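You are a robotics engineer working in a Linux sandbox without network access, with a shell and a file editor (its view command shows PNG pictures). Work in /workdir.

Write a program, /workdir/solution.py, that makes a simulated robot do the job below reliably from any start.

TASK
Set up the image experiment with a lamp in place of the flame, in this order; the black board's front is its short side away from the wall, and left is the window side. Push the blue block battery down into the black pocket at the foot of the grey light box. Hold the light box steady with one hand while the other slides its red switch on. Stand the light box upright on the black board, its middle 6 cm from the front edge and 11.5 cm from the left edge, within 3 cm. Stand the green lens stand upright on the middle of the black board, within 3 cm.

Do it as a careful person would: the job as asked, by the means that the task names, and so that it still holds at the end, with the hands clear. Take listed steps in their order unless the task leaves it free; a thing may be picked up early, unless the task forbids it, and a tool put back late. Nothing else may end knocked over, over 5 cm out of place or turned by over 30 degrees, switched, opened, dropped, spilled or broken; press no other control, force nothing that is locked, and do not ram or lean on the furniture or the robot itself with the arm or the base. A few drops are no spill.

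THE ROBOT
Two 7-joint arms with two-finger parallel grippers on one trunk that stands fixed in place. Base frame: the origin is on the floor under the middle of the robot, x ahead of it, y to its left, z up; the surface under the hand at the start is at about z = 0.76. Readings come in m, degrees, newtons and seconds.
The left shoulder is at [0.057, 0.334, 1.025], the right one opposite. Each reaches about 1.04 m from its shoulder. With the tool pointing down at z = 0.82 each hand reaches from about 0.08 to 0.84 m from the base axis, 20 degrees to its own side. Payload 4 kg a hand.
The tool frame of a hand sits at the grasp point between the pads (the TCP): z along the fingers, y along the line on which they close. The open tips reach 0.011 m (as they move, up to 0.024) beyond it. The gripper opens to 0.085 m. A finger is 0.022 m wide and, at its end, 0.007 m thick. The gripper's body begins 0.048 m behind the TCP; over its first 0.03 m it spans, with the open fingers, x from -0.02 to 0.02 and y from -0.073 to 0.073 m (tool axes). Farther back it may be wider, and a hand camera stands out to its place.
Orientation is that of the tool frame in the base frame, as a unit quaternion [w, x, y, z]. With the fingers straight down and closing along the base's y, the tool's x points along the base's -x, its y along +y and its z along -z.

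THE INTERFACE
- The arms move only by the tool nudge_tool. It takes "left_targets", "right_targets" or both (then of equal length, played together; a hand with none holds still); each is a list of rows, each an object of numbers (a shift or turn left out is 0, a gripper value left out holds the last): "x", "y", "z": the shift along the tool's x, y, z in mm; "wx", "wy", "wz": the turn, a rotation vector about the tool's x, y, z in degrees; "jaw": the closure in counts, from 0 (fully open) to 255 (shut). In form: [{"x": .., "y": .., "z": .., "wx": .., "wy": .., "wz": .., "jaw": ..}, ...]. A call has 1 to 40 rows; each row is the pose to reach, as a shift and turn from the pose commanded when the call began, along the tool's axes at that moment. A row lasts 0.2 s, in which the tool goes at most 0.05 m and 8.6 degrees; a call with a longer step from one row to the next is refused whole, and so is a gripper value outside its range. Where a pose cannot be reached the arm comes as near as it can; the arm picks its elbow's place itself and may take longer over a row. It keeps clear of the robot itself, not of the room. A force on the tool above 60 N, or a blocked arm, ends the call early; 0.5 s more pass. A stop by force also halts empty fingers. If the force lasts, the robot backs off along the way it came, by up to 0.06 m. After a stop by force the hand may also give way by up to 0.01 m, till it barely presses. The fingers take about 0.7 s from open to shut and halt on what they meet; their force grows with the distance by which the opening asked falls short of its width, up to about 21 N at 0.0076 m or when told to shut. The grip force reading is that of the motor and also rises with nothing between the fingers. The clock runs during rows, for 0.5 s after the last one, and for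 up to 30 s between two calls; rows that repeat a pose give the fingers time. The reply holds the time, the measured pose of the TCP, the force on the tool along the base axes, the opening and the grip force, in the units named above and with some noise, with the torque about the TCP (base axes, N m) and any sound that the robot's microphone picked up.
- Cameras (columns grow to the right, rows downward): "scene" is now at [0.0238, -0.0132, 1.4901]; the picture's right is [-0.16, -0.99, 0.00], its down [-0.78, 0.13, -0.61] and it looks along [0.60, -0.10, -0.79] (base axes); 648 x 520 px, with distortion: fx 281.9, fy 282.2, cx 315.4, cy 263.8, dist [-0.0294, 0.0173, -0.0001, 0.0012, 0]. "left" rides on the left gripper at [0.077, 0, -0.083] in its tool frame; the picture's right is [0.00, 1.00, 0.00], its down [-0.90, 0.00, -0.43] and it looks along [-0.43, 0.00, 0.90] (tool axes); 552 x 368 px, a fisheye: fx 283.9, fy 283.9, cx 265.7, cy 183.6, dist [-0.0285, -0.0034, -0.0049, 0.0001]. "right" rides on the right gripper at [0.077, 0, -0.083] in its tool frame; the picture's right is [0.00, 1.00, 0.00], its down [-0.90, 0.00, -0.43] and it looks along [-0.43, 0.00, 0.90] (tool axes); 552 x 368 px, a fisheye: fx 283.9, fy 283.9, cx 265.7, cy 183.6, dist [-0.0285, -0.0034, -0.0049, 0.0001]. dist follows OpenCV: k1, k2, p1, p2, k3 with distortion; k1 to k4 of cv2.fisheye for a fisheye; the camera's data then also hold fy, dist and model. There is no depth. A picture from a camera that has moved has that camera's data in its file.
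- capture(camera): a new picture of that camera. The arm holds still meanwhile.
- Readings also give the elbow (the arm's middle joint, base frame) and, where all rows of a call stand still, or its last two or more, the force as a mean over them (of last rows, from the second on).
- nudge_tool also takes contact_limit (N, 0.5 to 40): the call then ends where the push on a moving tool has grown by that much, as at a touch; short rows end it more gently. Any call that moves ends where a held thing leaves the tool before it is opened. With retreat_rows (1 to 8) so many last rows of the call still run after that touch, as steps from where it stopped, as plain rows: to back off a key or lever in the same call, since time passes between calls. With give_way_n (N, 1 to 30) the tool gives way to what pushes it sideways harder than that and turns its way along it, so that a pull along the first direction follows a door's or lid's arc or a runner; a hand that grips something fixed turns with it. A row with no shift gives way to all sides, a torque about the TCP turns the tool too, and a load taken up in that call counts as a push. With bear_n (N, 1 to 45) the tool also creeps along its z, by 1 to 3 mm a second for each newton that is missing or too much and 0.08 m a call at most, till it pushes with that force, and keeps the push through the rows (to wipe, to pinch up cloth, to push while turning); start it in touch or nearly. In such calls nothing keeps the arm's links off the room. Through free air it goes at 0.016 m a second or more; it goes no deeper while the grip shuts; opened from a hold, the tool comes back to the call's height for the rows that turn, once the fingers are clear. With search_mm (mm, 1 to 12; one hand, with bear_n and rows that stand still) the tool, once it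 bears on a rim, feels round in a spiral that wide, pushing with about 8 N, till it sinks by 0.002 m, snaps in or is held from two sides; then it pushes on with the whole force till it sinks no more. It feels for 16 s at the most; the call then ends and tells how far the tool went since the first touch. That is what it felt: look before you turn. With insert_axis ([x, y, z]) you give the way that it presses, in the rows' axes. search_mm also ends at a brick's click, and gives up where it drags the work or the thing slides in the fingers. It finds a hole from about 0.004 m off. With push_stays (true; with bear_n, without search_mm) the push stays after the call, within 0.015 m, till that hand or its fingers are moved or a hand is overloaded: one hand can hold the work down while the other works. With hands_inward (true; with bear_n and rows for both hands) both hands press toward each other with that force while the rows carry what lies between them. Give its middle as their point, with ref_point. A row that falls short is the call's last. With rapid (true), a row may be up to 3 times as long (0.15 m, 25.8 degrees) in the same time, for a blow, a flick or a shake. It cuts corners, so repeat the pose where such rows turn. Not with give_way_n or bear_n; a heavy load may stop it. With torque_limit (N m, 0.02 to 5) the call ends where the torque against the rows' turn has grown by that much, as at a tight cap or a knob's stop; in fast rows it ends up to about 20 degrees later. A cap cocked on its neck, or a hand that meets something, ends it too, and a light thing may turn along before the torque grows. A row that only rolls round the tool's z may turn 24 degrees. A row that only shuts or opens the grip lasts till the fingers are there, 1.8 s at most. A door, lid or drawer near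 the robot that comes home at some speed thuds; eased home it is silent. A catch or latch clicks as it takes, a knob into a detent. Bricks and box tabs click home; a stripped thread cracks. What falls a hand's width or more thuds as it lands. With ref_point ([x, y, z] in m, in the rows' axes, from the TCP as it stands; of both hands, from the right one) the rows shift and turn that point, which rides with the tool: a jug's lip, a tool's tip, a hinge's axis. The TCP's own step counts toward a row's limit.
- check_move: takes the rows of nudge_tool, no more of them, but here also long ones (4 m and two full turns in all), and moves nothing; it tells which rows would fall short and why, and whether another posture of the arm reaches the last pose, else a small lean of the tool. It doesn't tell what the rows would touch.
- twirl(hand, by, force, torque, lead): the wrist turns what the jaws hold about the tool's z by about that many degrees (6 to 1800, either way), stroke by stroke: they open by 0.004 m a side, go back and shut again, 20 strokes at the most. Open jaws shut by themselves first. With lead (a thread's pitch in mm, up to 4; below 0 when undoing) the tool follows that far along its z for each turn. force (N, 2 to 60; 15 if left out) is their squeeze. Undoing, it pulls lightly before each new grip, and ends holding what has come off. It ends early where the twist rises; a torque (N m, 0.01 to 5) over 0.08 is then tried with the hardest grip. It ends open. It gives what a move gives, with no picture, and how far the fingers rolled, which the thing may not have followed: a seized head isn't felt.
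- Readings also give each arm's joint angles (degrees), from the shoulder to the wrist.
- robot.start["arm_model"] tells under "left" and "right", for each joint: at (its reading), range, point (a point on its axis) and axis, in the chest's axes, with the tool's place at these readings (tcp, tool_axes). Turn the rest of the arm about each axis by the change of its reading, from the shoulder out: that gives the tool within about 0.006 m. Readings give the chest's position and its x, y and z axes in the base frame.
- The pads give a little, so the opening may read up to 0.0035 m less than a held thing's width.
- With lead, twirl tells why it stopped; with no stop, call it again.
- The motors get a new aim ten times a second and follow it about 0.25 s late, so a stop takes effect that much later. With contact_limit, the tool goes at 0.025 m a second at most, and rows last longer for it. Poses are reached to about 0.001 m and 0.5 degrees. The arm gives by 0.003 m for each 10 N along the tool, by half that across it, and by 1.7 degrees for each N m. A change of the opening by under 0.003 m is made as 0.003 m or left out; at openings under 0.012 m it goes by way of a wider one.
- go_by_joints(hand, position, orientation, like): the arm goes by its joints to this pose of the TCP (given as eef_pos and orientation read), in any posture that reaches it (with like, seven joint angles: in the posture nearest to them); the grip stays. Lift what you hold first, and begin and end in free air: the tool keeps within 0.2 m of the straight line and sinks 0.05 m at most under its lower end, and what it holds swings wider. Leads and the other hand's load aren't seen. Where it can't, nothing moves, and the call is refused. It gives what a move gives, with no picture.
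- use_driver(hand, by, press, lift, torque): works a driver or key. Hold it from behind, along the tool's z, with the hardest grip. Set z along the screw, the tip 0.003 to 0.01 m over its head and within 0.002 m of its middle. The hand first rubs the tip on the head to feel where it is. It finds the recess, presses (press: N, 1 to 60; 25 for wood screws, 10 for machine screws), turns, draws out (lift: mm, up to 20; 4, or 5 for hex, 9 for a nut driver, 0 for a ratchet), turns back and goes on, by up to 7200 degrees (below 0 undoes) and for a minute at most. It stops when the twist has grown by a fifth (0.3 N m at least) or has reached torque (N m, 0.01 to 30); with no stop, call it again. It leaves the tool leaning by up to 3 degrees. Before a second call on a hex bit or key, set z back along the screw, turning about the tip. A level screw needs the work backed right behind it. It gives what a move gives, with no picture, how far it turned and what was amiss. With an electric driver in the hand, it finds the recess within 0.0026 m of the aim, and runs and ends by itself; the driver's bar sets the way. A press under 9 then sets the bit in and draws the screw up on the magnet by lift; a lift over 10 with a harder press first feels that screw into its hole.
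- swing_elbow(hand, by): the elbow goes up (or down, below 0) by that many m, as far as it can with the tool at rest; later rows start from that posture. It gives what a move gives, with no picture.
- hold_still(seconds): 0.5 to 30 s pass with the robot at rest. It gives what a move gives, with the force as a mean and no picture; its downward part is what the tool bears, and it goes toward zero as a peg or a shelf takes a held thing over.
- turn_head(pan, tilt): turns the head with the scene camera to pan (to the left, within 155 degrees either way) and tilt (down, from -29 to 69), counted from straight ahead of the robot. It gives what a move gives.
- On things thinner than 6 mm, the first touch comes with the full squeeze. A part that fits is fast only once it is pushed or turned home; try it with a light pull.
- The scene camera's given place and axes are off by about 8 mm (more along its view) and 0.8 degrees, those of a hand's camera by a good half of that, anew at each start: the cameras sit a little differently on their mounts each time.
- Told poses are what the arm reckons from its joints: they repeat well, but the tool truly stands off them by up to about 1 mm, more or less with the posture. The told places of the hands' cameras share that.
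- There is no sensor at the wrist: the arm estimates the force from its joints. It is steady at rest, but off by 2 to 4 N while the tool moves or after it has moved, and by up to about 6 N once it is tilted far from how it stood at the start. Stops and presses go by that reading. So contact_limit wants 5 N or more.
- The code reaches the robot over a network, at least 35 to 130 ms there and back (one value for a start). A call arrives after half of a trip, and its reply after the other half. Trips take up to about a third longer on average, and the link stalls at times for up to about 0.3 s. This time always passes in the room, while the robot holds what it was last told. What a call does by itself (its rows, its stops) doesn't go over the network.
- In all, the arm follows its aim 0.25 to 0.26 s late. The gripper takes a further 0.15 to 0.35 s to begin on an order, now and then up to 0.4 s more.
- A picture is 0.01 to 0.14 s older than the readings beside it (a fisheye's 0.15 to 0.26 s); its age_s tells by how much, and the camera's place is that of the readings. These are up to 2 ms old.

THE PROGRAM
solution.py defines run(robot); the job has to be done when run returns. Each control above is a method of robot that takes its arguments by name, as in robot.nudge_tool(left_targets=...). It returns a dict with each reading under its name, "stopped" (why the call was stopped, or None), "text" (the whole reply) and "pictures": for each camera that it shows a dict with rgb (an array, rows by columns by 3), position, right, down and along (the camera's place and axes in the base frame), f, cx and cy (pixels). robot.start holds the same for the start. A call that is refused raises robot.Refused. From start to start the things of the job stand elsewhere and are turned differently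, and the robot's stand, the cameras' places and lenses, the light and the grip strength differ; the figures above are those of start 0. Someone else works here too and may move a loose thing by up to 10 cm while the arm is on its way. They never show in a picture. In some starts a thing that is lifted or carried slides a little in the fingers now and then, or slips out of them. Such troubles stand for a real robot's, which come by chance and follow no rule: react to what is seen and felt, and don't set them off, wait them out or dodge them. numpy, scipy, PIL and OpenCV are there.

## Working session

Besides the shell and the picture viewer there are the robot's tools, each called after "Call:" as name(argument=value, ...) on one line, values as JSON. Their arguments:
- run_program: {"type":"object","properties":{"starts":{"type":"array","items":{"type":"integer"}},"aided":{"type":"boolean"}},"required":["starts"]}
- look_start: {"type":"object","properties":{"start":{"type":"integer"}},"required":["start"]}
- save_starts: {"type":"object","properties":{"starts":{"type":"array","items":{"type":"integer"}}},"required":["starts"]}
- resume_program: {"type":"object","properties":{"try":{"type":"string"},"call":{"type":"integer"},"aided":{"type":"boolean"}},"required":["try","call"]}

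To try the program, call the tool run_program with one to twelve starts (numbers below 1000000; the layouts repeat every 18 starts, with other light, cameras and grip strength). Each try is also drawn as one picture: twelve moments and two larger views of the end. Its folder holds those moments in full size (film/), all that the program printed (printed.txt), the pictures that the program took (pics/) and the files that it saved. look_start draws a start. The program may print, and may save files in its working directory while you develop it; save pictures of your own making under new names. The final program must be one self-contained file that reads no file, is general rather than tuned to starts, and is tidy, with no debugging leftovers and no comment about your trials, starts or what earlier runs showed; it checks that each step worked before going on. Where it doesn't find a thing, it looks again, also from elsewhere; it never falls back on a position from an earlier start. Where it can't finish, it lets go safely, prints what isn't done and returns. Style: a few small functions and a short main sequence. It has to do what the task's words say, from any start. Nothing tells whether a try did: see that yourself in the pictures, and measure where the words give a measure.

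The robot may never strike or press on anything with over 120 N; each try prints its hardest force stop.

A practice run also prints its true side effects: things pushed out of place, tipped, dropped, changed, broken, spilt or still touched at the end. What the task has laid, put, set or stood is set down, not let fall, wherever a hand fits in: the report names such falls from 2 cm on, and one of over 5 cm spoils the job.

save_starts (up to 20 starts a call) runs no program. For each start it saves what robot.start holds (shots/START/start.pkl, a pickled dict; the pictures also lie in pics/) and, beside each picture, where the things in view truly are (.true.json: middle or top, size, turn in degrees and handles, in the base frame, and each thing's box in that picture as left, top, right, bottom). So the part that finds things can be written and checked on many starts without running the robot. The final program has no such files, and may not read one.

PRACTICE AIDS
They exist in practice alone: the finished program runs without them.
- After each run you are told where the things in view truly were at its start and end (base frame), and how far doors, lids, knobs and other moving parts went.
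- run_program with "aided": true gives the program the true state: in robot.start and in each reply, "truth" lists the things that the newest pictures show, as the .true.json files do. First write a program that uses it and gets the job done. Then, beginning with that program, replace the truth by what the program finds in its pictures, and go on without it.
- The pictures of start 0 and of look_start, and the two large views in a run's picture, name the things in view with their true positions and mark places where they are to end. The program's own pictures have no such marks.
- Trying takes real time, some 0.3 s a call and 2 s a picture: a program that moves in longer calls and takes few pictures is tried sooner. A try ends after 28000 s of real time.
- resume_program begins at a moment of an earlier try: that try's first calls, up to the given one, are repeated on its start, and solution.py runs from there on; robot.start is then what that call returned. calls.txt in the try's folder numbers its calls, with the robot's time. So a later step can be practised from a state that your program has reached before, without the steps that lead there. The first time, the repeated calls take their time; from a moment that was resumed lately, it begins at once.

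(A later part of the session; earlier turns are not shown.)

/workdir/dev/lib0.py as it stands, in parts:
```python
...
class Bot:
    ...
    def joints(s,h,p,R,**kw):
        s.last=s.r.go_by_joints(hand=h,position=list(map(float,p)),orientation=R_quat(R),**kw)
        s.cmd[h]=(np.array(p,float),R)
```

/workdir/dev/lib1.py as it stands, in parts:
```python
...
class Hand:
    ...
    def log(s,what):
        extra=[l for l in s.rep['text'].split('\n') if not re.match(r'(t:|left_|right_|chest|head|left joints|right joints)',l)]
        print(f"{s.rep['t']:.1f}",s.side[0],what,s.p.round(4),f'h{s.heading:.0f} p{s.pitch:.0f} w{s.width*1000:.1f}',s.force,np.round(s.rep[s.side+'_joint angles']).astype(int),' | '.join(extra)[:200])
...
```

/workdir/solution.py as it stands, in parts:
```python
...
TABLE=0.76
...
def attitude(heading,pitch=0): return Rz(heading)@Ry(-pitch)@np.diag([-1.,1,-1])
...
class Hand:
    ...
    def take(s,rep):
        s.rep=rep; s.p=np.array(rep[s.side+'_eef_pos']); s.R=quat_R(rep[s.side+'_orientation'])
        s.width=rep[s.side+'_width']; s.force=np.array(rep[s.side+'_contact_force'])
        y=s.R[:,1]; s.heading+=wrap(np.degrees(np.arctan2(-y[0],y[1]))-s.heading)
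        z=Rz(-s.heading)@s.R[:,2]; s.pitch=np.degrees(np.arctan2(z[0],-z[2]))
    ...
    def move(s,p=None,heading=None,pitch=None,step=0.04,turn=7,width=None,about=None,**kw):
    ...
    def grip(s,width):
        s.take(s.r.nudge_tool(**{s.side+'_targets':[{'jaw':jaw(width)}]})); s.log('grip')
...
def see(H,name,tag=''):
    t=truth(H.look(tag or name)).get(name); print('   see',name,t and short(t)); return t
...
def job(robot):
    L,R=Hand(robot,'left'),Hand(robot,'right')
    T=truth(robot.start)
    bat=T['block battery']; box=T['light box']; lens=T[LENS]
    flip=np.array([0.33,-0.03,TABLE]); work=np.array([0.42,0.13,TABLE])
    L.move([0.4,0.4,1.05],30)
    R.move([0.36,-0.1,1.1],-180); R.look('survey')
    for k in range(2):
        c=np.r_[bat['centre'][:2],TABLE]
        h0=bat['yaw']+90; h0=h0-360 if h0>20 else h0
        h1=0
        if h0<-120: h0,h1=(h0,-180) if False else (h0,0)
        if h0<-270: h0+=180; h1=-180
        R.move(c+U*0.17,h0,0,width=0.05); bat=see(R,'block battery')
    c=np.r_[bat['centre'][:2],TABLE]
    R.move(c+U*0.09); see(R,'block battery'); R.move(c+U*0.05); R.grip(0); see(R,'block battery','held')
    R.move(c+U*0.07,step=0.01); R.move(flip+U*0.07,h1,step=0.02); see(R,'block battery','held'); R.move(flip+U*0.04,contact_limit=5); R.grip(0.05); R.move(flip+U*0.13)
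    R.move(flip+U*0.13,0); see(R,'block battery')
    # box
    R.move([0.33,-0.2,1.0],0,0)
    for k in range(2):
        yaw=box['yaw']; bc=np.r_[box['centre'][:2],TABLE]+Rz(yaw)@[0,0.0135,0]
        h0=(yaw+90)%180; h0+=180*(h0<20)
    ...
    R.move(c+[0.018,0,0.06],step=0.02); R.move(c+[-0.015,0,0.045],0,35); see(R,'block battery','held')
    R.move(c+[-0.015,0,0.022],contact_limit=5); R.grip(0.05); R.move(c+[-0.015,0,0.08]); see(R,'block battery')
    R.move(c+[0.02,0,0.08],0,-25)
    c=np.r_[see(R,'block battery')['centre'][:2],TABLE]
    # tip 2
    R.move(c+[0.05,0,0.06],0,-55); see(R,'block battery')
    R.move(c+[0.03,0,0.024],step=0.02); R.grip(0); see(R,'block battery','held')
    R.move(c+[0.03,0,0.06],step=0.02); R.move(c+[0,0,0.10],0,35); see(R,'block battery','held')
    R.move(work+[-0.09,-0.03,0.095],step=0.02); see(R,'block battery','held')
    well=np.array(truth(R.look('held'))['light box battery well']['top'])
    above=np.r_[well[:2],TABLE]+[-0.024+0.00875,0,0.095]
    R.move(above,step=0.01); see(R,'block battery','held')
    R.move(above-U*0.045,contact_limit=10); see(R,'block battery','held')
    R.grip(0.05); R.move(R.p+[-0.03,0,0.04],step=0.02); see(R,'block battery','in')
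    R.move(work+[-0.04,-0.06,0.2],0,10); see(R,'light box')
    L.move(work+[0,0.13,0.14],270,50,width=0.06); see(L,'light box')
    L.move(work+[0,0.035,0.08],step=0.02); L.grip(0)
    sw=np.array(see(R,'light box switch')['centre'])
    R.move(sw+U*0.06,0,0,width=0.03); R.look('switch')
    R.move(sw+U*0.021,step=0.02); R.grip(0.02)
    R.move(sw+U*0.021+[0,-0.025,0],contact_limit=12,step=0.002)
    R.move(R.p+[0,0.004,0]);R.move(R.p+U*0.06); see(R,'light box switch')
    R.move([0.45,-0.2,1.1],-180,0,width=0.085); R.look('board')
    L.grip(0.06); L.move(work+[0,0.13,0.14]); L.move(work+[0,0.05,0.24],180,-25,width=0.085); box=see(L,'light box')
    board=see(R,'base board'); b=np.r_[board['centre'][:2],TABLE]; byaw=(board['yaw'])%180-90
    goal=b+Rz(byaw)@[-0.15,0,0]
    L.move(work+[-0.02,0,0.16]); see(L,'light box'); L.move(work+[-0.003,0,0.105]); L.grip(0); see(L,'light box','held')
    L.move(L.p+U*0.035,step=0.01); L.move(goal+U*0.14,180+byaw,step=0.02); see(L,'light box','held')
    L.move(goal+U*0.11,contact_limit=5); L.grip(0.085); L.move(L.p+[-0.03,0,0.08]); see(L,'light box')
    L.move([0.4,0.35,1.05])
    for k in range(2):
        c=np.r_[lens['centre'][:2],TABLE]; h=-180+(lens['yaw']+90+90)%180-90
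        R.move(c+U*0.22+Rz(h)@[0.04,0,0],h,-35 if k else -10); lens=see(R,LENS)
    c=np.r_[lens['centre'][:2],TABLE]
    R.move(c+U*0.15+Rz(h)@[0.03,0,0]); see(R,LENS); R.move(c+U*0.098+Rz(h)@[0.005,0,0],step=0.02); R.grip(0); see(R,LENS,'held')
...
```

```bash
cd /workdir; ls runs/005_start1 runs/005_start1/film runs/005_start1/pics | head -80; cat runs/005_start1/printed.txt | cut -c1-220 | head -130
```

```text
runs/005_start1:
calls.txt
film
film.png
log.pkl
pics
printed.txt
solution.py

runs/005_start1/film:
00_0s.png
01_13s.png
02_32s.png
03_43s.png
04_57s.png
05_68s.png
06_87s.png
07_100s.png
08_115s.png
09_128s.png
10_155s.png
11_167s.png

runs/005_start1/pics:
000_left.json
000_left.png
000_right.json
000_right.png
000_scene.json
000_scene.png
005_right.json
005_right.png
007_right.json
007_right.png
009_right.json
009_right.png
012_right.json
012_right.png
015_right.json
015_right.png
019_right.json
019_right.png
024_right.json
024_right.png
028_left.json
028_left.png
031_left.json
031_left.png
033_left.json
033_left.png
036_left.json
036_left.png
040_left.json
040_left.png
048_right.json
048_right.png
050_right.json
050_right.png
052_right.json
052_right.png
055_right.json
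055_right.png
057_right.json
057_right.png
061_right.json
061_right.png
063_right.json
063_right.png
066_right.json
066_right.png
070_right.json
070_right.png
075_right.json
075_right.png
077_right.json
077_right.png
080_right.json
080_right.png
083_right.json
083_right.png
2.2 l move err 1.5 [0.3991 0.4011 1.0495] h30 p-0 w85.1 [-1.3  0.9  3.5] [ 20   6  36 100  -4  75 167] 
8.5 r move err 0.6 [ 0.3598 -0.1     1.0994] h-180 p0 w85.1 [ 0.5 -1.2  1.7] [ 36   9  -2  87   0  84 -37] 
10.9 r move err 0.9 [0.4668 0.0352 0.9303] h-124 p0 w50.5 [ 0.3 -0.2  0. ] [ 36  38 -10  74   7  68   9] 
   see block battery ([0.466, 0.035, 0.784], 146.0, 0)
11.7 r move err 0.7 [0.4659 0.0343 0.9299] h-124 p-0 w50.5 [-0.3  0.8  0.9] [ 36  38 -10  75   7  68   9] 
   see block battery ([0.466, 0.035, 0.784], 146.0, 0)
12.7 r move err 0.3 [0.4663 0.035  0.8499] h-124 p-0 w50.5 [-0.4 -0.5  1.3] [ 36  43 -10  81   8  56   8] 
   see block battery ([0.466, 0.035, 0.784], 146.0, 0)
13.6 r move err 0.8 [0.4665 0.0349 0.8106] h-124 p-0 w50.5 [-0.1  0.6  0.2] [36 46 -9 83  8 51  8] 
15.5 r grip [0.4661 0.0348 0.8104] h-124 p-0 w26.2 [-1.   0.  -0.2] [36 46 -9 83  9 51  7] 
   see block battery ([0.466, 0.035, 0.785], 146.0, 0)
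16.5 r move err 0.5 [0.4656 0.0352 0.8298] h-124 p-0 w26.2 [-0.3  1.3  0.3] [ 36  45 -10  82   8  53   7] 
20.8 r move err 0.5 [ 0.3302 -0.0296  0.8302] h-0 p-0 w26.2 [-0.8  0.6  0.2] [ 18  39 -44 111  37  46  97] 
   see block battery ([0.33, -0.03, 0.791], -90.0, 5)
22.0 r move err 23.7 [ 0.3301 -0.0296  0.8237] h-0 p-0 w26.2 [-1.  -0.3  0.9] [ 19  39 -43 111  38  45  97] stopped in row 1 (right hand): the force on the tool changed by as much as was asked; the commanded pose now lie
23.2 r grip [ 0.3301 -0.0296  0.8236] h-0 p-0 w50.5 [-0.8 -0.2  0.2] [ 19  39 -43 111  38  45  97] 
24.1 r move err 1.0 [ 0.3301 -0.0303  0.8909] h-0 p-0 w50.5 [-1.1  1.5  1.5] [ 14  33 -50 107  30  54 103] 
24.9 r move err 0.5 [ 0.3301 -0.0301  0.8895] h-0 p-0 w50.5 [-1.8  1.3  1.2] [ 14  33 -50 107  30  54 103] 
   see block battery ([0.328, -0.03, 0.784], -90.0, 0)
26.7 r move err 1.2 [ 0.3303 -0.1991  0.9992] h0 p-0 w50.5 [0.5 2.3 0.9] [-35   9 -67 112   9  65 145] 
31.4 l move err 1.5 [0.581  0.2003 0.9799] h170 p0 w85.1 [-1.2  1.4  1.6] [ 41  41  54  73 -32  81  20] 
   see light box ([0.567, 0.204, 0.818], -100.0, 0)
32.2 l move err 0.4 [0.5805 0.2018 0.9803] h170 p0 w85.1 [-0.4 -0.2  1.4] [ 41  41  54  73 -32  81  20] 
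   see light box ([0.567, 0.204, 0.818], -100.0, 0)
33.3 l move err 0.5 [0.5798 0.2017 0.92  ] h170 p-0 w85.1 [ 0.7 -0.4  3.7] [ 42  44  53  80 -35  73  23] 
   see light box ([0.567, 0.204, 0.818], -100.0, 0)
34.3 l move err 1.0 [0.5811 0.201  0.8649] h170 p-0 w85.1 [-1.2  0.8  3.6] [ 41  48  49  84 -38  66  25] 
36.2 l grip [0.5809 0.2011 0.8651] h170 p-0 w60.0 [-1.1  0.6  2.9] [ 41  47  50  84 -38  66  25] 
   see light box ([0.567, 0.204, 0.818], -100.0, 0)
37.2 l move err 1.3 [0.5805 0.2027 0.8858] h170 p-0 w60.0 [ 0.4 -0.3  0.6] [ 41  46  51  83 -37  69  25] 
39.5 l move err 0.9 [0.4196 0.1294 0.8856] h180 p-0 w60.0 [1.4 1.2 3.8] [ 69  35  59 109 -36  57   7] 
   see light box ([0.414, 0.129, 0.818], -90.0, 0)
40.6 l move err 30.7 [0.4195 0.1294 0.8857] h180 p-0 w60.0 [0.8 0.6 3.2] [ 69  35  59 109 -36  57   6] stopped in row 1 (left hand): the force on the tool changed by as much as was asked; the commanded pose now lies on t
41.7 l grip [0.4196 0.1294 0.8857] h180 p-0 w85.1 [1.3 0.3 2.7] [ 69  35  59 109 -36  57   6] 
42.9 l move err 0.5 [0.4196 0.1303 0.9798] h180 p-0 w85.1 [-0.6  0.4  3. ] [ 74  27  66 100 -26  70  -1] 
46.0 l move err 0.8 [0.4003 0.4503 1.0007] h270 p-0 w85.1 [-1.2 -0.4  2. ] [ 41  29  89 106 -30  76 -34] 
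48.4 r move err 1.2 [0.3901 0.11   0.9488] h0 p-0 w50.5 [-0.8  1.3  0.3] [ 30  45 -48  71  33  78 105] 
   see light box ([0.414, 0.129, 0.818], -90.0, 0)
50.6 r move err 1.1 [0.4002 0.0999 0.9311] h-50 p0 w50.5 [-0.4 -0.1  0.7] [ 33  42 -35  74  24  71  61] 
   see light box ([0.414, 0.129, 0.818], -90.0, 0)
53.0 r move err 0.8 [0.4406 0.1    0.9506] h-110 p-0 w50.5 [-0.2  1.2  0.3] [ 38  42 -20  65  14  75  13] 
   see light box ([0.414, 0.129, 0.818], -90.0, 0)
57.0 r move err 1.1 [0.3899 0.1294 0.9491] h0 p-25 w50.5 [-1.8 -0.9  0. ] [ 30  61 -51  43  20 100 116] 
   see light box ([0.414, 0.129, 0.818], -90.0, 0)
59.4 r move err 0.6 [0.3496 0.13   0.8695] h-0 p30 w50.5 [0.6 2.1 1.4] [ 55  42 -29  96  62  58  62] 
   see light box ([0.414, 0.129, 0.818], -90.0, 0)
61.0 r move err 1.0 [0.3503 0.0805 0.9308] h0 p0 w50.5 [-0.5  0.6  1.7] [ 28  40 -48  84  31  69 100] 
62.3 r move err 1.0 [ 0.3592 -0.0306  0.8899] h0 p-25 w50.5 [-0.3 -1.   0. ] [  7  51 -53  84  19  78 121] 
   see block battery ([0.328, -0.03, 0.784], -90.0, 0)
63.9 r move err 1.2 [ 0.3692 -0.0301  0.8398] h-0 p-55 w50.5 [-3.2  1.  -0.3] [  9  75 -51  59  11 102 129] 
   see block battery ([0.328, -0.03, 0.784], -90.0, 0)
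65.1 r move err 0.5 [ 0.3458 -0.0301  0.7996] h-0 p-55 w50.5 [-2.2  0.6 -2.5] [  9  78 -50  65  12  95 130] 
66.8 r grip [ 0.3459 -0.0301  0.7997] h-0 p-55 w26.2 [-2.3  0.7 -2.6] [  9  78 -50  65  12  95 130] 
   see block battery ([0.328, -0.03, 0.784], -90.0, 0)
67.8 r move err 0.4 [ 0.3459 -0.0303  0.8198] h-0 p-55 w26.2 [-1.8  1.2 -2.3] [  8  76 -51  65  12  96 129] 
71.3 r move err 0.9 [ 0.313  -0.0291  0.8049] h-0 p35 w26.2 [-0.1  1.4 -0.2] [ 89  37  18 133  84  24  23] 
   see block battery ([0.329, -0.029, 0.787], -90.0, 90)
73.0 r move err 5.0 [ 0.3129 -0.0306  0.787 ] h-0 p35 w26.2 [0.3 1.1 2.8] [ 89  40  18 133  92  23  13] stopped in row 1 (right hand): the force on the tool changed by as much as was asked; the commanded pose now lies on
74.2 r grip [ 0.3129 -0.0305  0.787 ] h-0 p35 w50.5 [0.3 1.5 2.1] [ 89  40  18 133  92  23  13] 
75.1 r move err 0.2 [ 0.313  -0.03    0.8402] h0 p35 w50.5 [1.1 1.3 1.6] [ 85  30  12 132  74  29  36] 
   see block battery ([0.329, -0.031, 0.769], -90.0, 90)
77.8 r move err 0.9 [ 0.3475 -0.0293  0.8399] h0 p-25 w50.5 [-0.5  0.   0.6] [ 12  50 -41  90  13  68 127] 
   see block battery ([0.329, -0.031, 0.769], -90.0, 90)
79.7 r move err 0.8 [ 0.3796 -0.0315  0.8198] h-0 p-55 w50.5 [-2.3 -0.5 -0.6] [ 12  75 -41  56   5 101 136] 
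   see block battery ([0.329, -0.031, 0.769], -90.0, 90)
80.9 r move err 0.7 [ 0.3591 -0.0316  0.7837] h-0 p-56 w50.5 [-1.8 -0.7 -1.5] [ 12  77 -40  61   6  96 136] 
82.2 r grip [ 0.3581 -0.0313  0.7837] h-0 p-55 w26.2 [-1.1  0.9 -1.4] [ 12  77 -40  62   6  95 136] 
   see block battery ([0.328, -0.031, 0.769], -90.0, 90)
83.2 r move err 0.8 [ 0.3597 -0.031   0.8204] h-0 p-55 w26.2 [-1.1 -1.4 -1.2] [ 11  73 -42  62   5  98 135] 
86.7 r move err 0.4 [ 0.329  -0.0309  0.8596] h0 p35 w26.2 [1.1 0.3 0.8] [ 83  27  14 130  67  29  47] 
   see block battery ([0.344, -0.031, 0.829], -90.0, 180)
88.7 r move err 0.8 [0.3308 0.0998 0.8549] h-0 p35 w26.2 [0.3 0.9 1.2] [ 80  37   4 107  52  41  61] 
   see block battery ([0.346, 0.1, 0.824], -90.0, 180)
90.8 r move err 1.1 [0.3835 0.1293 0.856 ] h-0 p35 w26.2 [ 0.2 -0.1  1.7] [74 40  3 98 50 42 69] 
   see block battery ([0.399, 0.129, 0.826], -90.0, 180)
93.5 r move err 9.3 [0.384  0.1298 0.8193] h0 p35 w26.2 [-0.7  1.6  4. ] [76 44  6 99 52 38 66] stopped in row 2 (right hand): the force on the tool changed by as much as was asked; the commanded pose now lies on the row
   see block battery ([0.399, 0.13, 0.789], -90.0, 180)
94.7 r grip [0.3844 0.1287 0.819 ] h0 p35 w50.5 [0.2 2.  3.1] [76 44  6 99 52 37 66] 
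95.8 r move err 1.1 [0.3534 0.129  0.8588] h0 p35 w50.5 [0.2 0.8 0.7] [ 78  39   3 100  50  43  67] 
   see block battery ([0.399, 0.129, 0.789], -90.0, 180)
97.4 r move err 0.6 [0.3796 0.0699 0.9604] h-0 p10 w50.5 [-0.8 -0.9  1.1] [ 41  30 -24  87  23  62 108] 
   see light box ([0.414, 0.129, 0.818], -90.0, 0)
99.6 l move err 0.3 [0.4202 0.2602 0.8999] h270 p50 w60.4 [0.2 0.8 1.3] [ 10  44  53 116 -63  94 -12] 
   see light box ([0.414, 0.129, 0.818], -90.0, 0)
101.4 l move err 1.3 [0.4191 0.165  0.8391] h270 p50 w60.4 [-0.8  0.5  3.2] [ 21  50  47 124 -78  87  -9] 
103.3 l grip [0.4189 0.1651 0.8393] h270 p50 w30.0 [-1.1  0.2  3.8] [ 21  50  47 124 -78  87  -9] 
   see light box switch ([0.422, 0.136, 0.882], None, None)
104.3 r move err 38.8 [0.4016 0.104  0.9503] h-0 p5 w30.4 [-0.7  0.4 -1.5] [ 40  38 -25  74  21  70 112] right hand out of reach, approached as far as the arm can: row 2 (row 2: the arm would meet the other arm; short by
106.4 r move err 1.1 [0.4223 0.1369 0.9036] h-0 p5 w30.4 [0.8 0.4 1.2] [ 35  49 -41  69  36  71 104] 
107.5 r grip [0.4222 0.1364 0.9034] h-0 p5 w20.5 [0.3 0.3 1.3] [ 35  49 -41  69  36  71 104] 
110.7 r move err 2.5 [0.4218 0.1135 0.9027] h0 p5 w20.9 [-0.3  5.6 -2.1] [ 32  47 -42  74  36  68 104] heard: click
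111.4 r move err 1.8 [0.4223 0.1158 0.9031] h0 p5 w20.9 [0.3 4.5 0.6] [ 33  47 -41  73  36  70 104] 
114.7 r move err 10.2 [0.4227 0.115  0.9529] h-0 p5 w20.5 [-0.9 -0.5  1. ] [  24   74 -107   68   86  111   85] right hand out of reach, approached as far as the arm can: row 2 (row 2: the arm would meet the other arm; s
   see light box switch ([0.422, 0.12, 0.882], None, None)
121.1 r move err 0.6 [ 0.4494 -0.1998  1.1001] h-180 p-0 w84.7 [0.3 1.3 0.7] [-27  30 -78  80  29  93 -47] 
122.5 l grip [0.4192 0.1648 0.8392] h270 p50 w60.4 [ 0.4 -0.7  1.8] [ 21  50  47 124 -78  87  -9] 
123.6 l move err 0.6 [0.4204 0.2599 0.9005] h270 p50 w60.4 [-2.9 -1.4  1. ] [ 11  44  53 117 -63  94 -11] 
127.8 l move err 1.0 [0.4201 0.1807 0.9993] h180 p-25 w85.1 [-0.6 -0.1  0.4] [124   8 102 122   3  36 -25] 
   see light box ([0.406, 0.127, 0.818], -89.0, 0)
   see base board ([0.813, -0.044, 0.768], -92.0, 0)
129.3 l move err 0.7 [0.3998 0.1301 0.9207] h180 p-25 w85.1 [0.  2.5 3.8] [ 98  19  69 129 -13  23 -22] 
   see light box ([0.406, 0.127, 0.818], -89.0, 0)
130.5 l move err 0.6 [0.4171 0.1302 0.8644] h180 p-25 w85.1 [-0.3  0.1  5. ] [ 78  26  48 131 -23  11 -14] 
132.3 l grip [0.4172 0.1299 0.8649] h180 p-25 w60.4 [-0.4  0.3  4.4] [ 78  26  48 131 -23  11 -14] 
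   see light box ([0.407, 0.129, 0.818], -88.0, 0)
133.7 l move err 0.6 [0.4178 0.1301 0.9   ] h180 p-25 w60.4 [ 1.2 -0.9 -1. ] [ 87  22  59 129 -18  19 -17] 
137.4 l move err 0.6 [ 0.6626 -0.039   0.8997] h178 p-25 w60.4 [0.4 0.9 0.9] [ 57  52  42  68 -26  48 -18] 
   see light box ([0.652, -0.04, 0.853], -90.0, 0)
139.3 l move err 10.0 [ 0.663 -0.039  0.88 ] h178 p-25 w60.4 [-0.1  0.9  3.9] [ 57  53  42  70 -28  45 -17] stopped in row 1 (left hand): the force on the tool changed by as much as was asked; the commanded pose now lies
140.7 l grip [ 0.6631 -0.0391  0.8801] h178 p-25 w85.1 [-0.2  1.1  4.1] [ 57  53  42  70 -28  45 -17] 
142.0 l move err 0.7 [ 0.6329 -0.0391  0.9608] h178 p-25 w85.1 [1.9 0.2 1.3] [ 61  46  46  69 -23  54 -20] 
   see light box ([0.652, -0.039, 0.833], -90.0, 0)
145.0 l move err 1.1 [0.4003 0.3505 1.0491] h178 p-25 w85.1 [-0.4 -0.5  0.4] [ 65 -24  48 123  30  52 -28] 
146.5 r move err 0.8 [ 0.5096 -0.2499  0.9793] h-180 p-10 w84.7 [-3.2 -0.9  1. ] [-34  36 -73  98  43  67 -49] 
   see medium-focus convex lens stand ([0.55, -0.25, 0.82], -90.0, 0)
148.0 r move err 0.8 [ 0.5107 -0.2496  0.9802] h-180 p-35 w84.7 [0.8 2.1 1.2] [-38  17 -65 124  66  30 -75] 
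   see medium-focus convex lens stand ([0.55, -0.25, 0.82], -90.0, 0)
149.2 r move err 0.7 [ 0.5194 -0.2504  0.9098] h-180 p-35 w84.7 [0.5 1.6 2.9] [ -21   24  -47  129   96   28 -105] 
   see medium-focus convex lens stand ([0.55, -0.25, 0.82], -90.0, 0)
150.4 r move err 0.7 [ 0.5453 -0.2494  0.8582] h-180 p-35 w84.7 [0.8 0.4 0.4] [ -18   36  -45  128  112   35 -118] 
152.4 r grip [ 0.5454 -0.2493  0.8589] h-180 p-35 w57.8 [1.1 0.7 2.7] [ -18   36  -45  128  112   35 -118] 
   see medium-focus convex lens stand ([0.55, -0.25, 0.82], -90.0, 0)
154.6 r move err 1.1 [ 0.5456 -0.2503  1.0185] h-180 p-35 w57.8 [ 1.5 -0.4  0.4] [-38  16 -63 114  51  34 -58] 
158.5 r move err 1.1 [ 0.8069 -0.0439  1.0188] h-182 p-35 w57.8 [0.7 2.9 1.6] [ 14  57 -46  41  63  67 -49] 
   see medium-focus convex lens stand ([0.812, -0.044, 0.98], -91.0, 0)
160.3 r move err 0.6 [ 0.807  -0.0441  0.8994] h-182 p-35 w57.8 [ 0.9 -0.9  2.1] [ 12  62 -43  55  70  55 -62] 
162.3 r move err 14.7 [ 0.8078 -0.0438  0.8741] h-182 p-35 w57.8 [0.9 1.8 3. ] [ 12  63 -41  56  70  52 -64] stopped in row 2 (right hand): the force on the tool changed by as much as was asked; the commanded pose now li
163.5 r grip [ 0.8078 -0.0438  0.874 ] h-182 p-35 w85.1 [1.2 1.7 2.8] [ 12  63 -41  56  70  52 -64] 
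164.4 r move err 1.3 [ 0.767  -0.0446  0.9334] h-182 p-35 w85.1 [0.2 2.9 2.4] [ 11  55 -42  63  68  55 -66] 
   see medium-focus convex lens stand ([0.813, -0.044, 0.835], -91.0, 0)
```

View /workdir/start0/pics/000_scene.png

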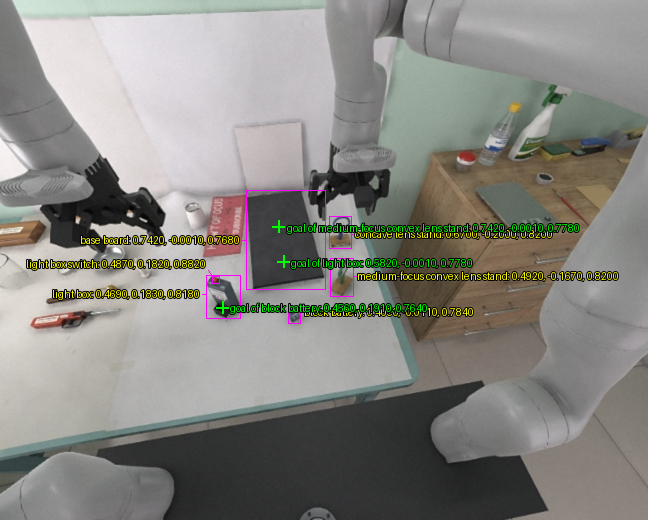

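View /workdir/runs/005_start1/film.png

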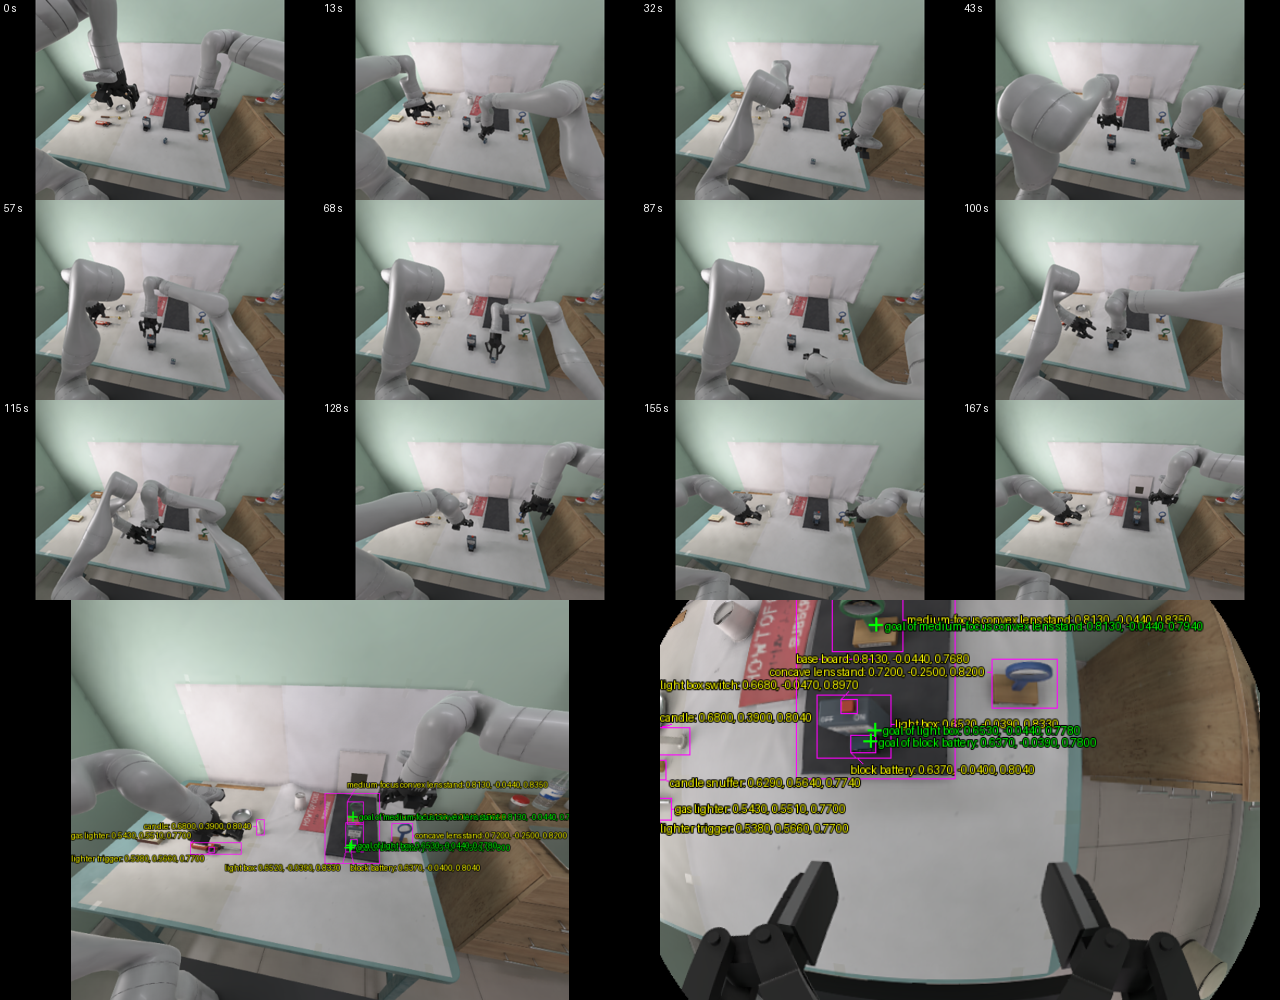

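```bash
cd /workdir; cat dev/sheet.py; python - <<'E'
import pickle
L=pickle.load(open('runs/005_start1/log.pkl','rb'))
for i,l in enumerate(L): print(i,l['side'],l['tag'],l['p'].round(3),round(l['width'],3), end=' | ')
print()
print(L[0]['pic'].keys())
import json
for s in range(18):
    T={}
    for c in ('scene','left','right'):
        for t in json.load(open(f'shots/{s}/pics/000_{c}.true.json'))['things']: T[t['name']]=t
    if s==0: print({k:(v.get('centre'),v.get('size')) for k,v in T.items()})
    f=lambda n:(T[n]['centre'][:2],T[n].get('yaw')) if n in T else None
    print(s,'bat',f('block battery'),'box',f('light box'),'lens',f('medium-focus convex lens stand'),'blue',f('concave lens stand'),'board',f('base board'))
E
```

```text
import sys,glob
from PIL import Image, ImageDraw
out=sys.argv[1]; cols=int(sys.argv[2]); sc=float(sys.argv[3]); fs=sys.argv[4:]
ims=[Image.open(f).convert('RGB') for f in fs]
w=int(max(i.width for i in ims)*sc);h=int(max(i.height for i in ims)*sc)
W=Image.new('RGB',(w*cols,h*((len(ims)+cols-1)//cols)))
for k,(i,f) in enumerate(zip(ims,fs)):
    i=i.resize((int(i.width*sc),int(i.height*sc)),Image.LANCZOS)
    ImageDraw.Draw(i).text((3,3),f[-34:],fill=(255,0,255))
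    W.paste(i,(w*(k%cols),h*(k//cols)))
W.save(out)
0 right survey [ 0.36  -0.1    1.099] 0.085 | 1 right block battery [0.467 0.035 0.93 ] 0.051 | 2 right block battery [0.466 0.034 0.93 ] 0.051 | 3 right block battery [0.466 0.035 0.85 ] 0.051 | 4 right held [0.466 0.035 0.81 ] 0.026 | 5 right held [ 0.33 -0.03  0.83] 0.026 | 6 right block battery [ 0.33 -0.03  0.89] 0.051 | 7 left light box [0.581 0.2   0.98 ] 0.085 | 8 left light box [0.58  0.202 0.98 ] 0.085 | 9 left light box [0.58  0.202 0.92 ] 0.085 | 10 left held [0.581 0.201 0.865] 0.06 | 11 left held [0.42  0.129 0.886] 0.06 | 12 right light box [0.39  0.11  0.949] 0.051 | 13 right light box [0.4   0.1   0.931] 0.051 | 14 right light box [0.441 0.1   0.951] 0.051 | 15 right light box [0.39  0.129 0.949] 0.051 | 16 right light box [0.35 0.13 0.87] 0.051 | 17 right block battery [ 0.359 -0.031  0.89 ] 0.051 | 18 right block battery [ 0.369 -0.03   0.84 ] 0.051 | 19 right held [ 0.346 -0.03   0.8  ] 0.026 | 20 right held [ 0.313 -0.029  0.805] 0.026 | 21 right block battery [ 0.313 -0.03   0.84 ] 0.051 | 22 right block battery [ 0.348 -0.029  0.84 ] 0.051 | 23 right block battery [ 0.38  -0.032  0.82 ] 0.051 | 24 right held [ 0.358 -0.031  0.784] 0.026 | 25 right held [ 0.329 -0.031  0.86 ] 0.026 | 26 right held [0.331 0.1   0.855] 0.026 | 27 right held [0.331 0.1   0.855] 0.026 | 28 right held [0.384 0.129 0.856] 0.026 | 29 right held [0.384 0.13  0.819] 0.026 | 30 right in [0.353 0.129 0.859] 0.051 | 31 right light box [0.38 0.07 0.96] 0.051 | 32 left light box [0.42 0.26 0.9 ] 0.06 | 33 right light box switch [0.38 0.07 0.96] 0.051 | 34 right switch [0.402 0.104 0.95 ] 0.03 | 35 right light box switch [0.423 0.115 0.953] 0.021 | 36 right board [ 0.449 -0.2    1.1  ] 0.085 | 37 left light box [0.42  0.181 0.999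] 0.085 | 38 right base board [ 0.449 -0.2    1.1  ] 0.085 | 39 left light box [0.4   0.13  0.921] 0.085 | 40 left held [0.417 0.13  0.865] 0.06 | 41 left held [ 0.663 -0.039  0.9  ] 0.06 | 42 left light box [ 0.633 -0.039  0.961] 0.085 | 43 right medium-focus convex lens stand [ 0.51  -0.25   0.979] 0.085 | 44 right medium-focus convex lens stand [ 0.511 -0.25   0.98 ] 0.085 | 45 right medium-focus convex lens stand [ 0.519 -0.25   0.91 ] 0.085 | 46 right held [ 0.545 -0.249  0.859] 0.058 | 47 right held [ 0.807 -0.044  1.019] 0.058 | 48 right medium-focus convex lens stand [ 0.767 -0.045  0.933] 0.085 | 49 right end [ 0.55 -0.15  1.1 ] 0.085 | 
dict_keys(['position', 'right', 'down', 'along', 'f', 'cx', 'cy', 'fy', 'dist', 'model', 'age_s', 'rgb'])
{'block battery': ([0.405, -0.011, 0.784], [0.026, 0.018, 0.048]), 'light box battery well': (None, [0.03, 0.02]), 'light box': ([0.469, 0.183, 0.818], [0.06, 0.057, 0.116]), 'light box switch': ([0.487, 0.182, 0.882], None), 'base board': ([0.742, -0.001, 0.768], [0.222, 0.433, 0.015]), 'medium-focus convex lens stand': ([0.492, -0.167, 0.82], [0.066, 0.044, 0.12]), 'concave lens stand': ([0.67, -0.2, 0.82], [0.066, 0.044, 0.12])}
0 bat ([0.405, -0.011], -63.0) box ([0.469, 0.183], -120.0) lens ([0.492, -0.167], 137.0) blue ([0.67, -0.2], -90.0) board ([0.742, -0.001], 92.0)
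1 bat ([0.466, 0.035], 146.0) box ([0.567, 0.204], -100.0) lens ([0.55, -0.25], -90.0) blue None board ([0.813, -0.044], -92.0)
2 bat ([0.485, -0.113], 119.0) box ([0.555, 0.136], -21.0) lens ([0.554, -0.242], -158.0) blue None board ([0.813, -0.044], -92.0)
3 bat ([0.438, 0.127], -28.0) box ([0.561, 0.207], -79.0) lens ([0.55, -0.25], -90.0) blue None board ([0.789, -0.062], 93.0)
4 bat ([0.285, -0.01], 37.0) box ([0.535, 0.091], -115.0) lens ([0.541, -0.27], -25.0) blue None board ([0.813, -0.044], -92.0)
5 bat ([0.503, 0.07], 180.0) box ([0.553, 0.249], -152.0) lens ([0.561, -0.171], 123.0) blue None board ([0.813, 0.006], -92.0)
6 bat ([0.497, -0.068], 23.0) box ([0.554, 0.135], 114.0) lens ([0.561, -0.274], 170.0) blue None board ([0.813, -0.094], -92.0)
7 bat ([0.251, -0.012], 71.0) box ([0.491, 0.134], 138.0) lens ([0.52, -0.32], 126.0) blue None board ([0.763, -0.094], -92.0)
8 bat ([0.461, -0.014], 148.0) box ([0.557, 0.176], 24.0) lens ([0.576, -0.24], 95.0) blue None board ([0.813, -0.044], -92.0)
9 bat ([0.524, 0.097], 34.0) box ([0.62, 0.124], -156.0) lens ([0.603, -0.233], 69.0) blue None board ([0.863, -0.044], -92.0)
10 bat ([0.407, 0.109], -42.0) box ([0.559, 0.151], -83.0) lens ([0.564, -0.29], -179.0) blue None board ([0.813, -0.094], -92.0)
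11 bat ([0.527, 0.086], 24.0) box ([0.593, 0.14], -87.0) lens ([0.604, -0.229], -65.0) blue None board ([0.799, -0.029], 87.0)
12 bat ([0.484, 0.083], 74.0) box ([0.601, 0.101], 34.0) lens ([0.6, -0.3], -90.0) blue None board ([0.863, -0.094], -92.0)
13 bat ([0.481, 0.009], -116.0) box ([0.626, 0.22], -139.0) lens ([0.671, -0.227], 83.0) blue None board ([0.863, -0.044], -92.0)
14 bat ([0.347, 0.006], -47.0) box ([0.572, 0.109], -163.0) lens ([0.545, -0.276], -133.0) blue None board ([0.772, -0.103], -89.0)
15 bat ([0.371, 0.078], -34.0) box ([0.555, 0.218], -166.0) lens ([0.6, -0.2], -90.0) blue None board ([0.805, -0.022], 97.0)
16 bat ([0.267, 0.044], 93.0) box ([0.48, 0.078], 59.0) lens ([0.491, -0.259], 164.0) blue ([0.67, -0.25], -90.0) board ([0.763, -0.044], -92.0)
17 bat ([0.28, 0.102], -1.0) box ([0.485, 0.176], -71.0) lens ([0.533, -0.25], 0.0) blue ([0.67, -0.25], -90.0) board ([0.763, -0.044], -92.0)
```

```bash
cd /workdir; cp solution.py dev/aided1.py; python - <<'E'
import pickle
d=pickle.load(open('shots/0/start.pkl','rb'))
for s in ('left','right'):
    m=d['arm_model'][s]
    print(s,[ (j['range']) for j in (m['joints'] if 'joints' in m else m)] if True else m)
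print(d['arm_model']['right'])
print([k for k in d])
src=open('dev/aided1.py').read()
src=src.replace("    flip=np.array([0.33,-0.03,TABLE])","    mode={405:'none',466:'reverse',438:'up'}[round(bat['centre'][0]*1000)]; print('MODE',mode)\n    flip=np.array([0.33,-0.03,TABLE])")
src=src.replace("        if h0<-270: h0+=180; h1=-180\n","        if h0<-270: h0+=180; h1=-180\n        if mode=='reverse': h1=-180-h1\n")
a=src.index("    # tip 1"); b=src.index("    R.move(work+[-0.09,-0.03,0.095]"); c=src.index("    R.move(work+[-0.04,-0.06,0.2],0,10)"); e=src.index("    L.move(work+[-0.02,0,0.16])")
ind=lambda t:''.join('    '+l+'\n' for l in t.splitlines())
new=src[:a]+"    if mode=='reverse':\n"+ind(src[a:b])+"""    if mode=='up':
        c=np.r_[see(R,'block battery')['centre'][:2],TABLE] if 0 else flip+[-0.001,0,0]
        R.move(c+[-0.01525,0,0.12],0,35); R.move(c+[-0.01525,0,0.055],step=0.02); R.grip(0); R.move(c+[-0.01525,0,0.095],step=0.02)
    if mode!='none':
"""+ind(src[b:c])+"""    def joints(H,p,h,pitch):
        sg=1 if H.side=='left' else -1
        az=np.degrees(np.arctan2(p[1]-sg*0.334,p[0]-0.057)); q=Rot.from_matrix(attitude(h,pitch)).as_quat()
        import time; t0=time.time()
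        rep=robot.go_by_joints(hand=H.side,position=list(map(float,p)),orientation=[float(q[3]),*map(float,q[:3])],like=[-sg*az,20,0,90,0,60,180-sg*(h-az)])
        H.heading=h; H.take(rep); H.log('joints %.1fs'%(time.time()-t0))
    R.move(R.p+U*0.15,0,0); joints(R,[0.35,-0.1,1.0],0,0); joints(L,[0.42,0.26,1.0],270,35)
"""+src[c:e]+"""    for rows in ([{'z':50}],[{'x':-900}],[{'wz':170},{'wz':-100}],[{'z':30},{'wy':100},{'y':400}]):
        rep=robot.check_move(right_targets=rows); print({k:v for k,v in rep.items() if k!='pictures'})
"""
open('solution.py','w').write(new)
E
```

```text
Traceback (most recent call last):
  File "<stdin>", line 5, in <module>
TypeError: string indices must be integers, not 'str'
```

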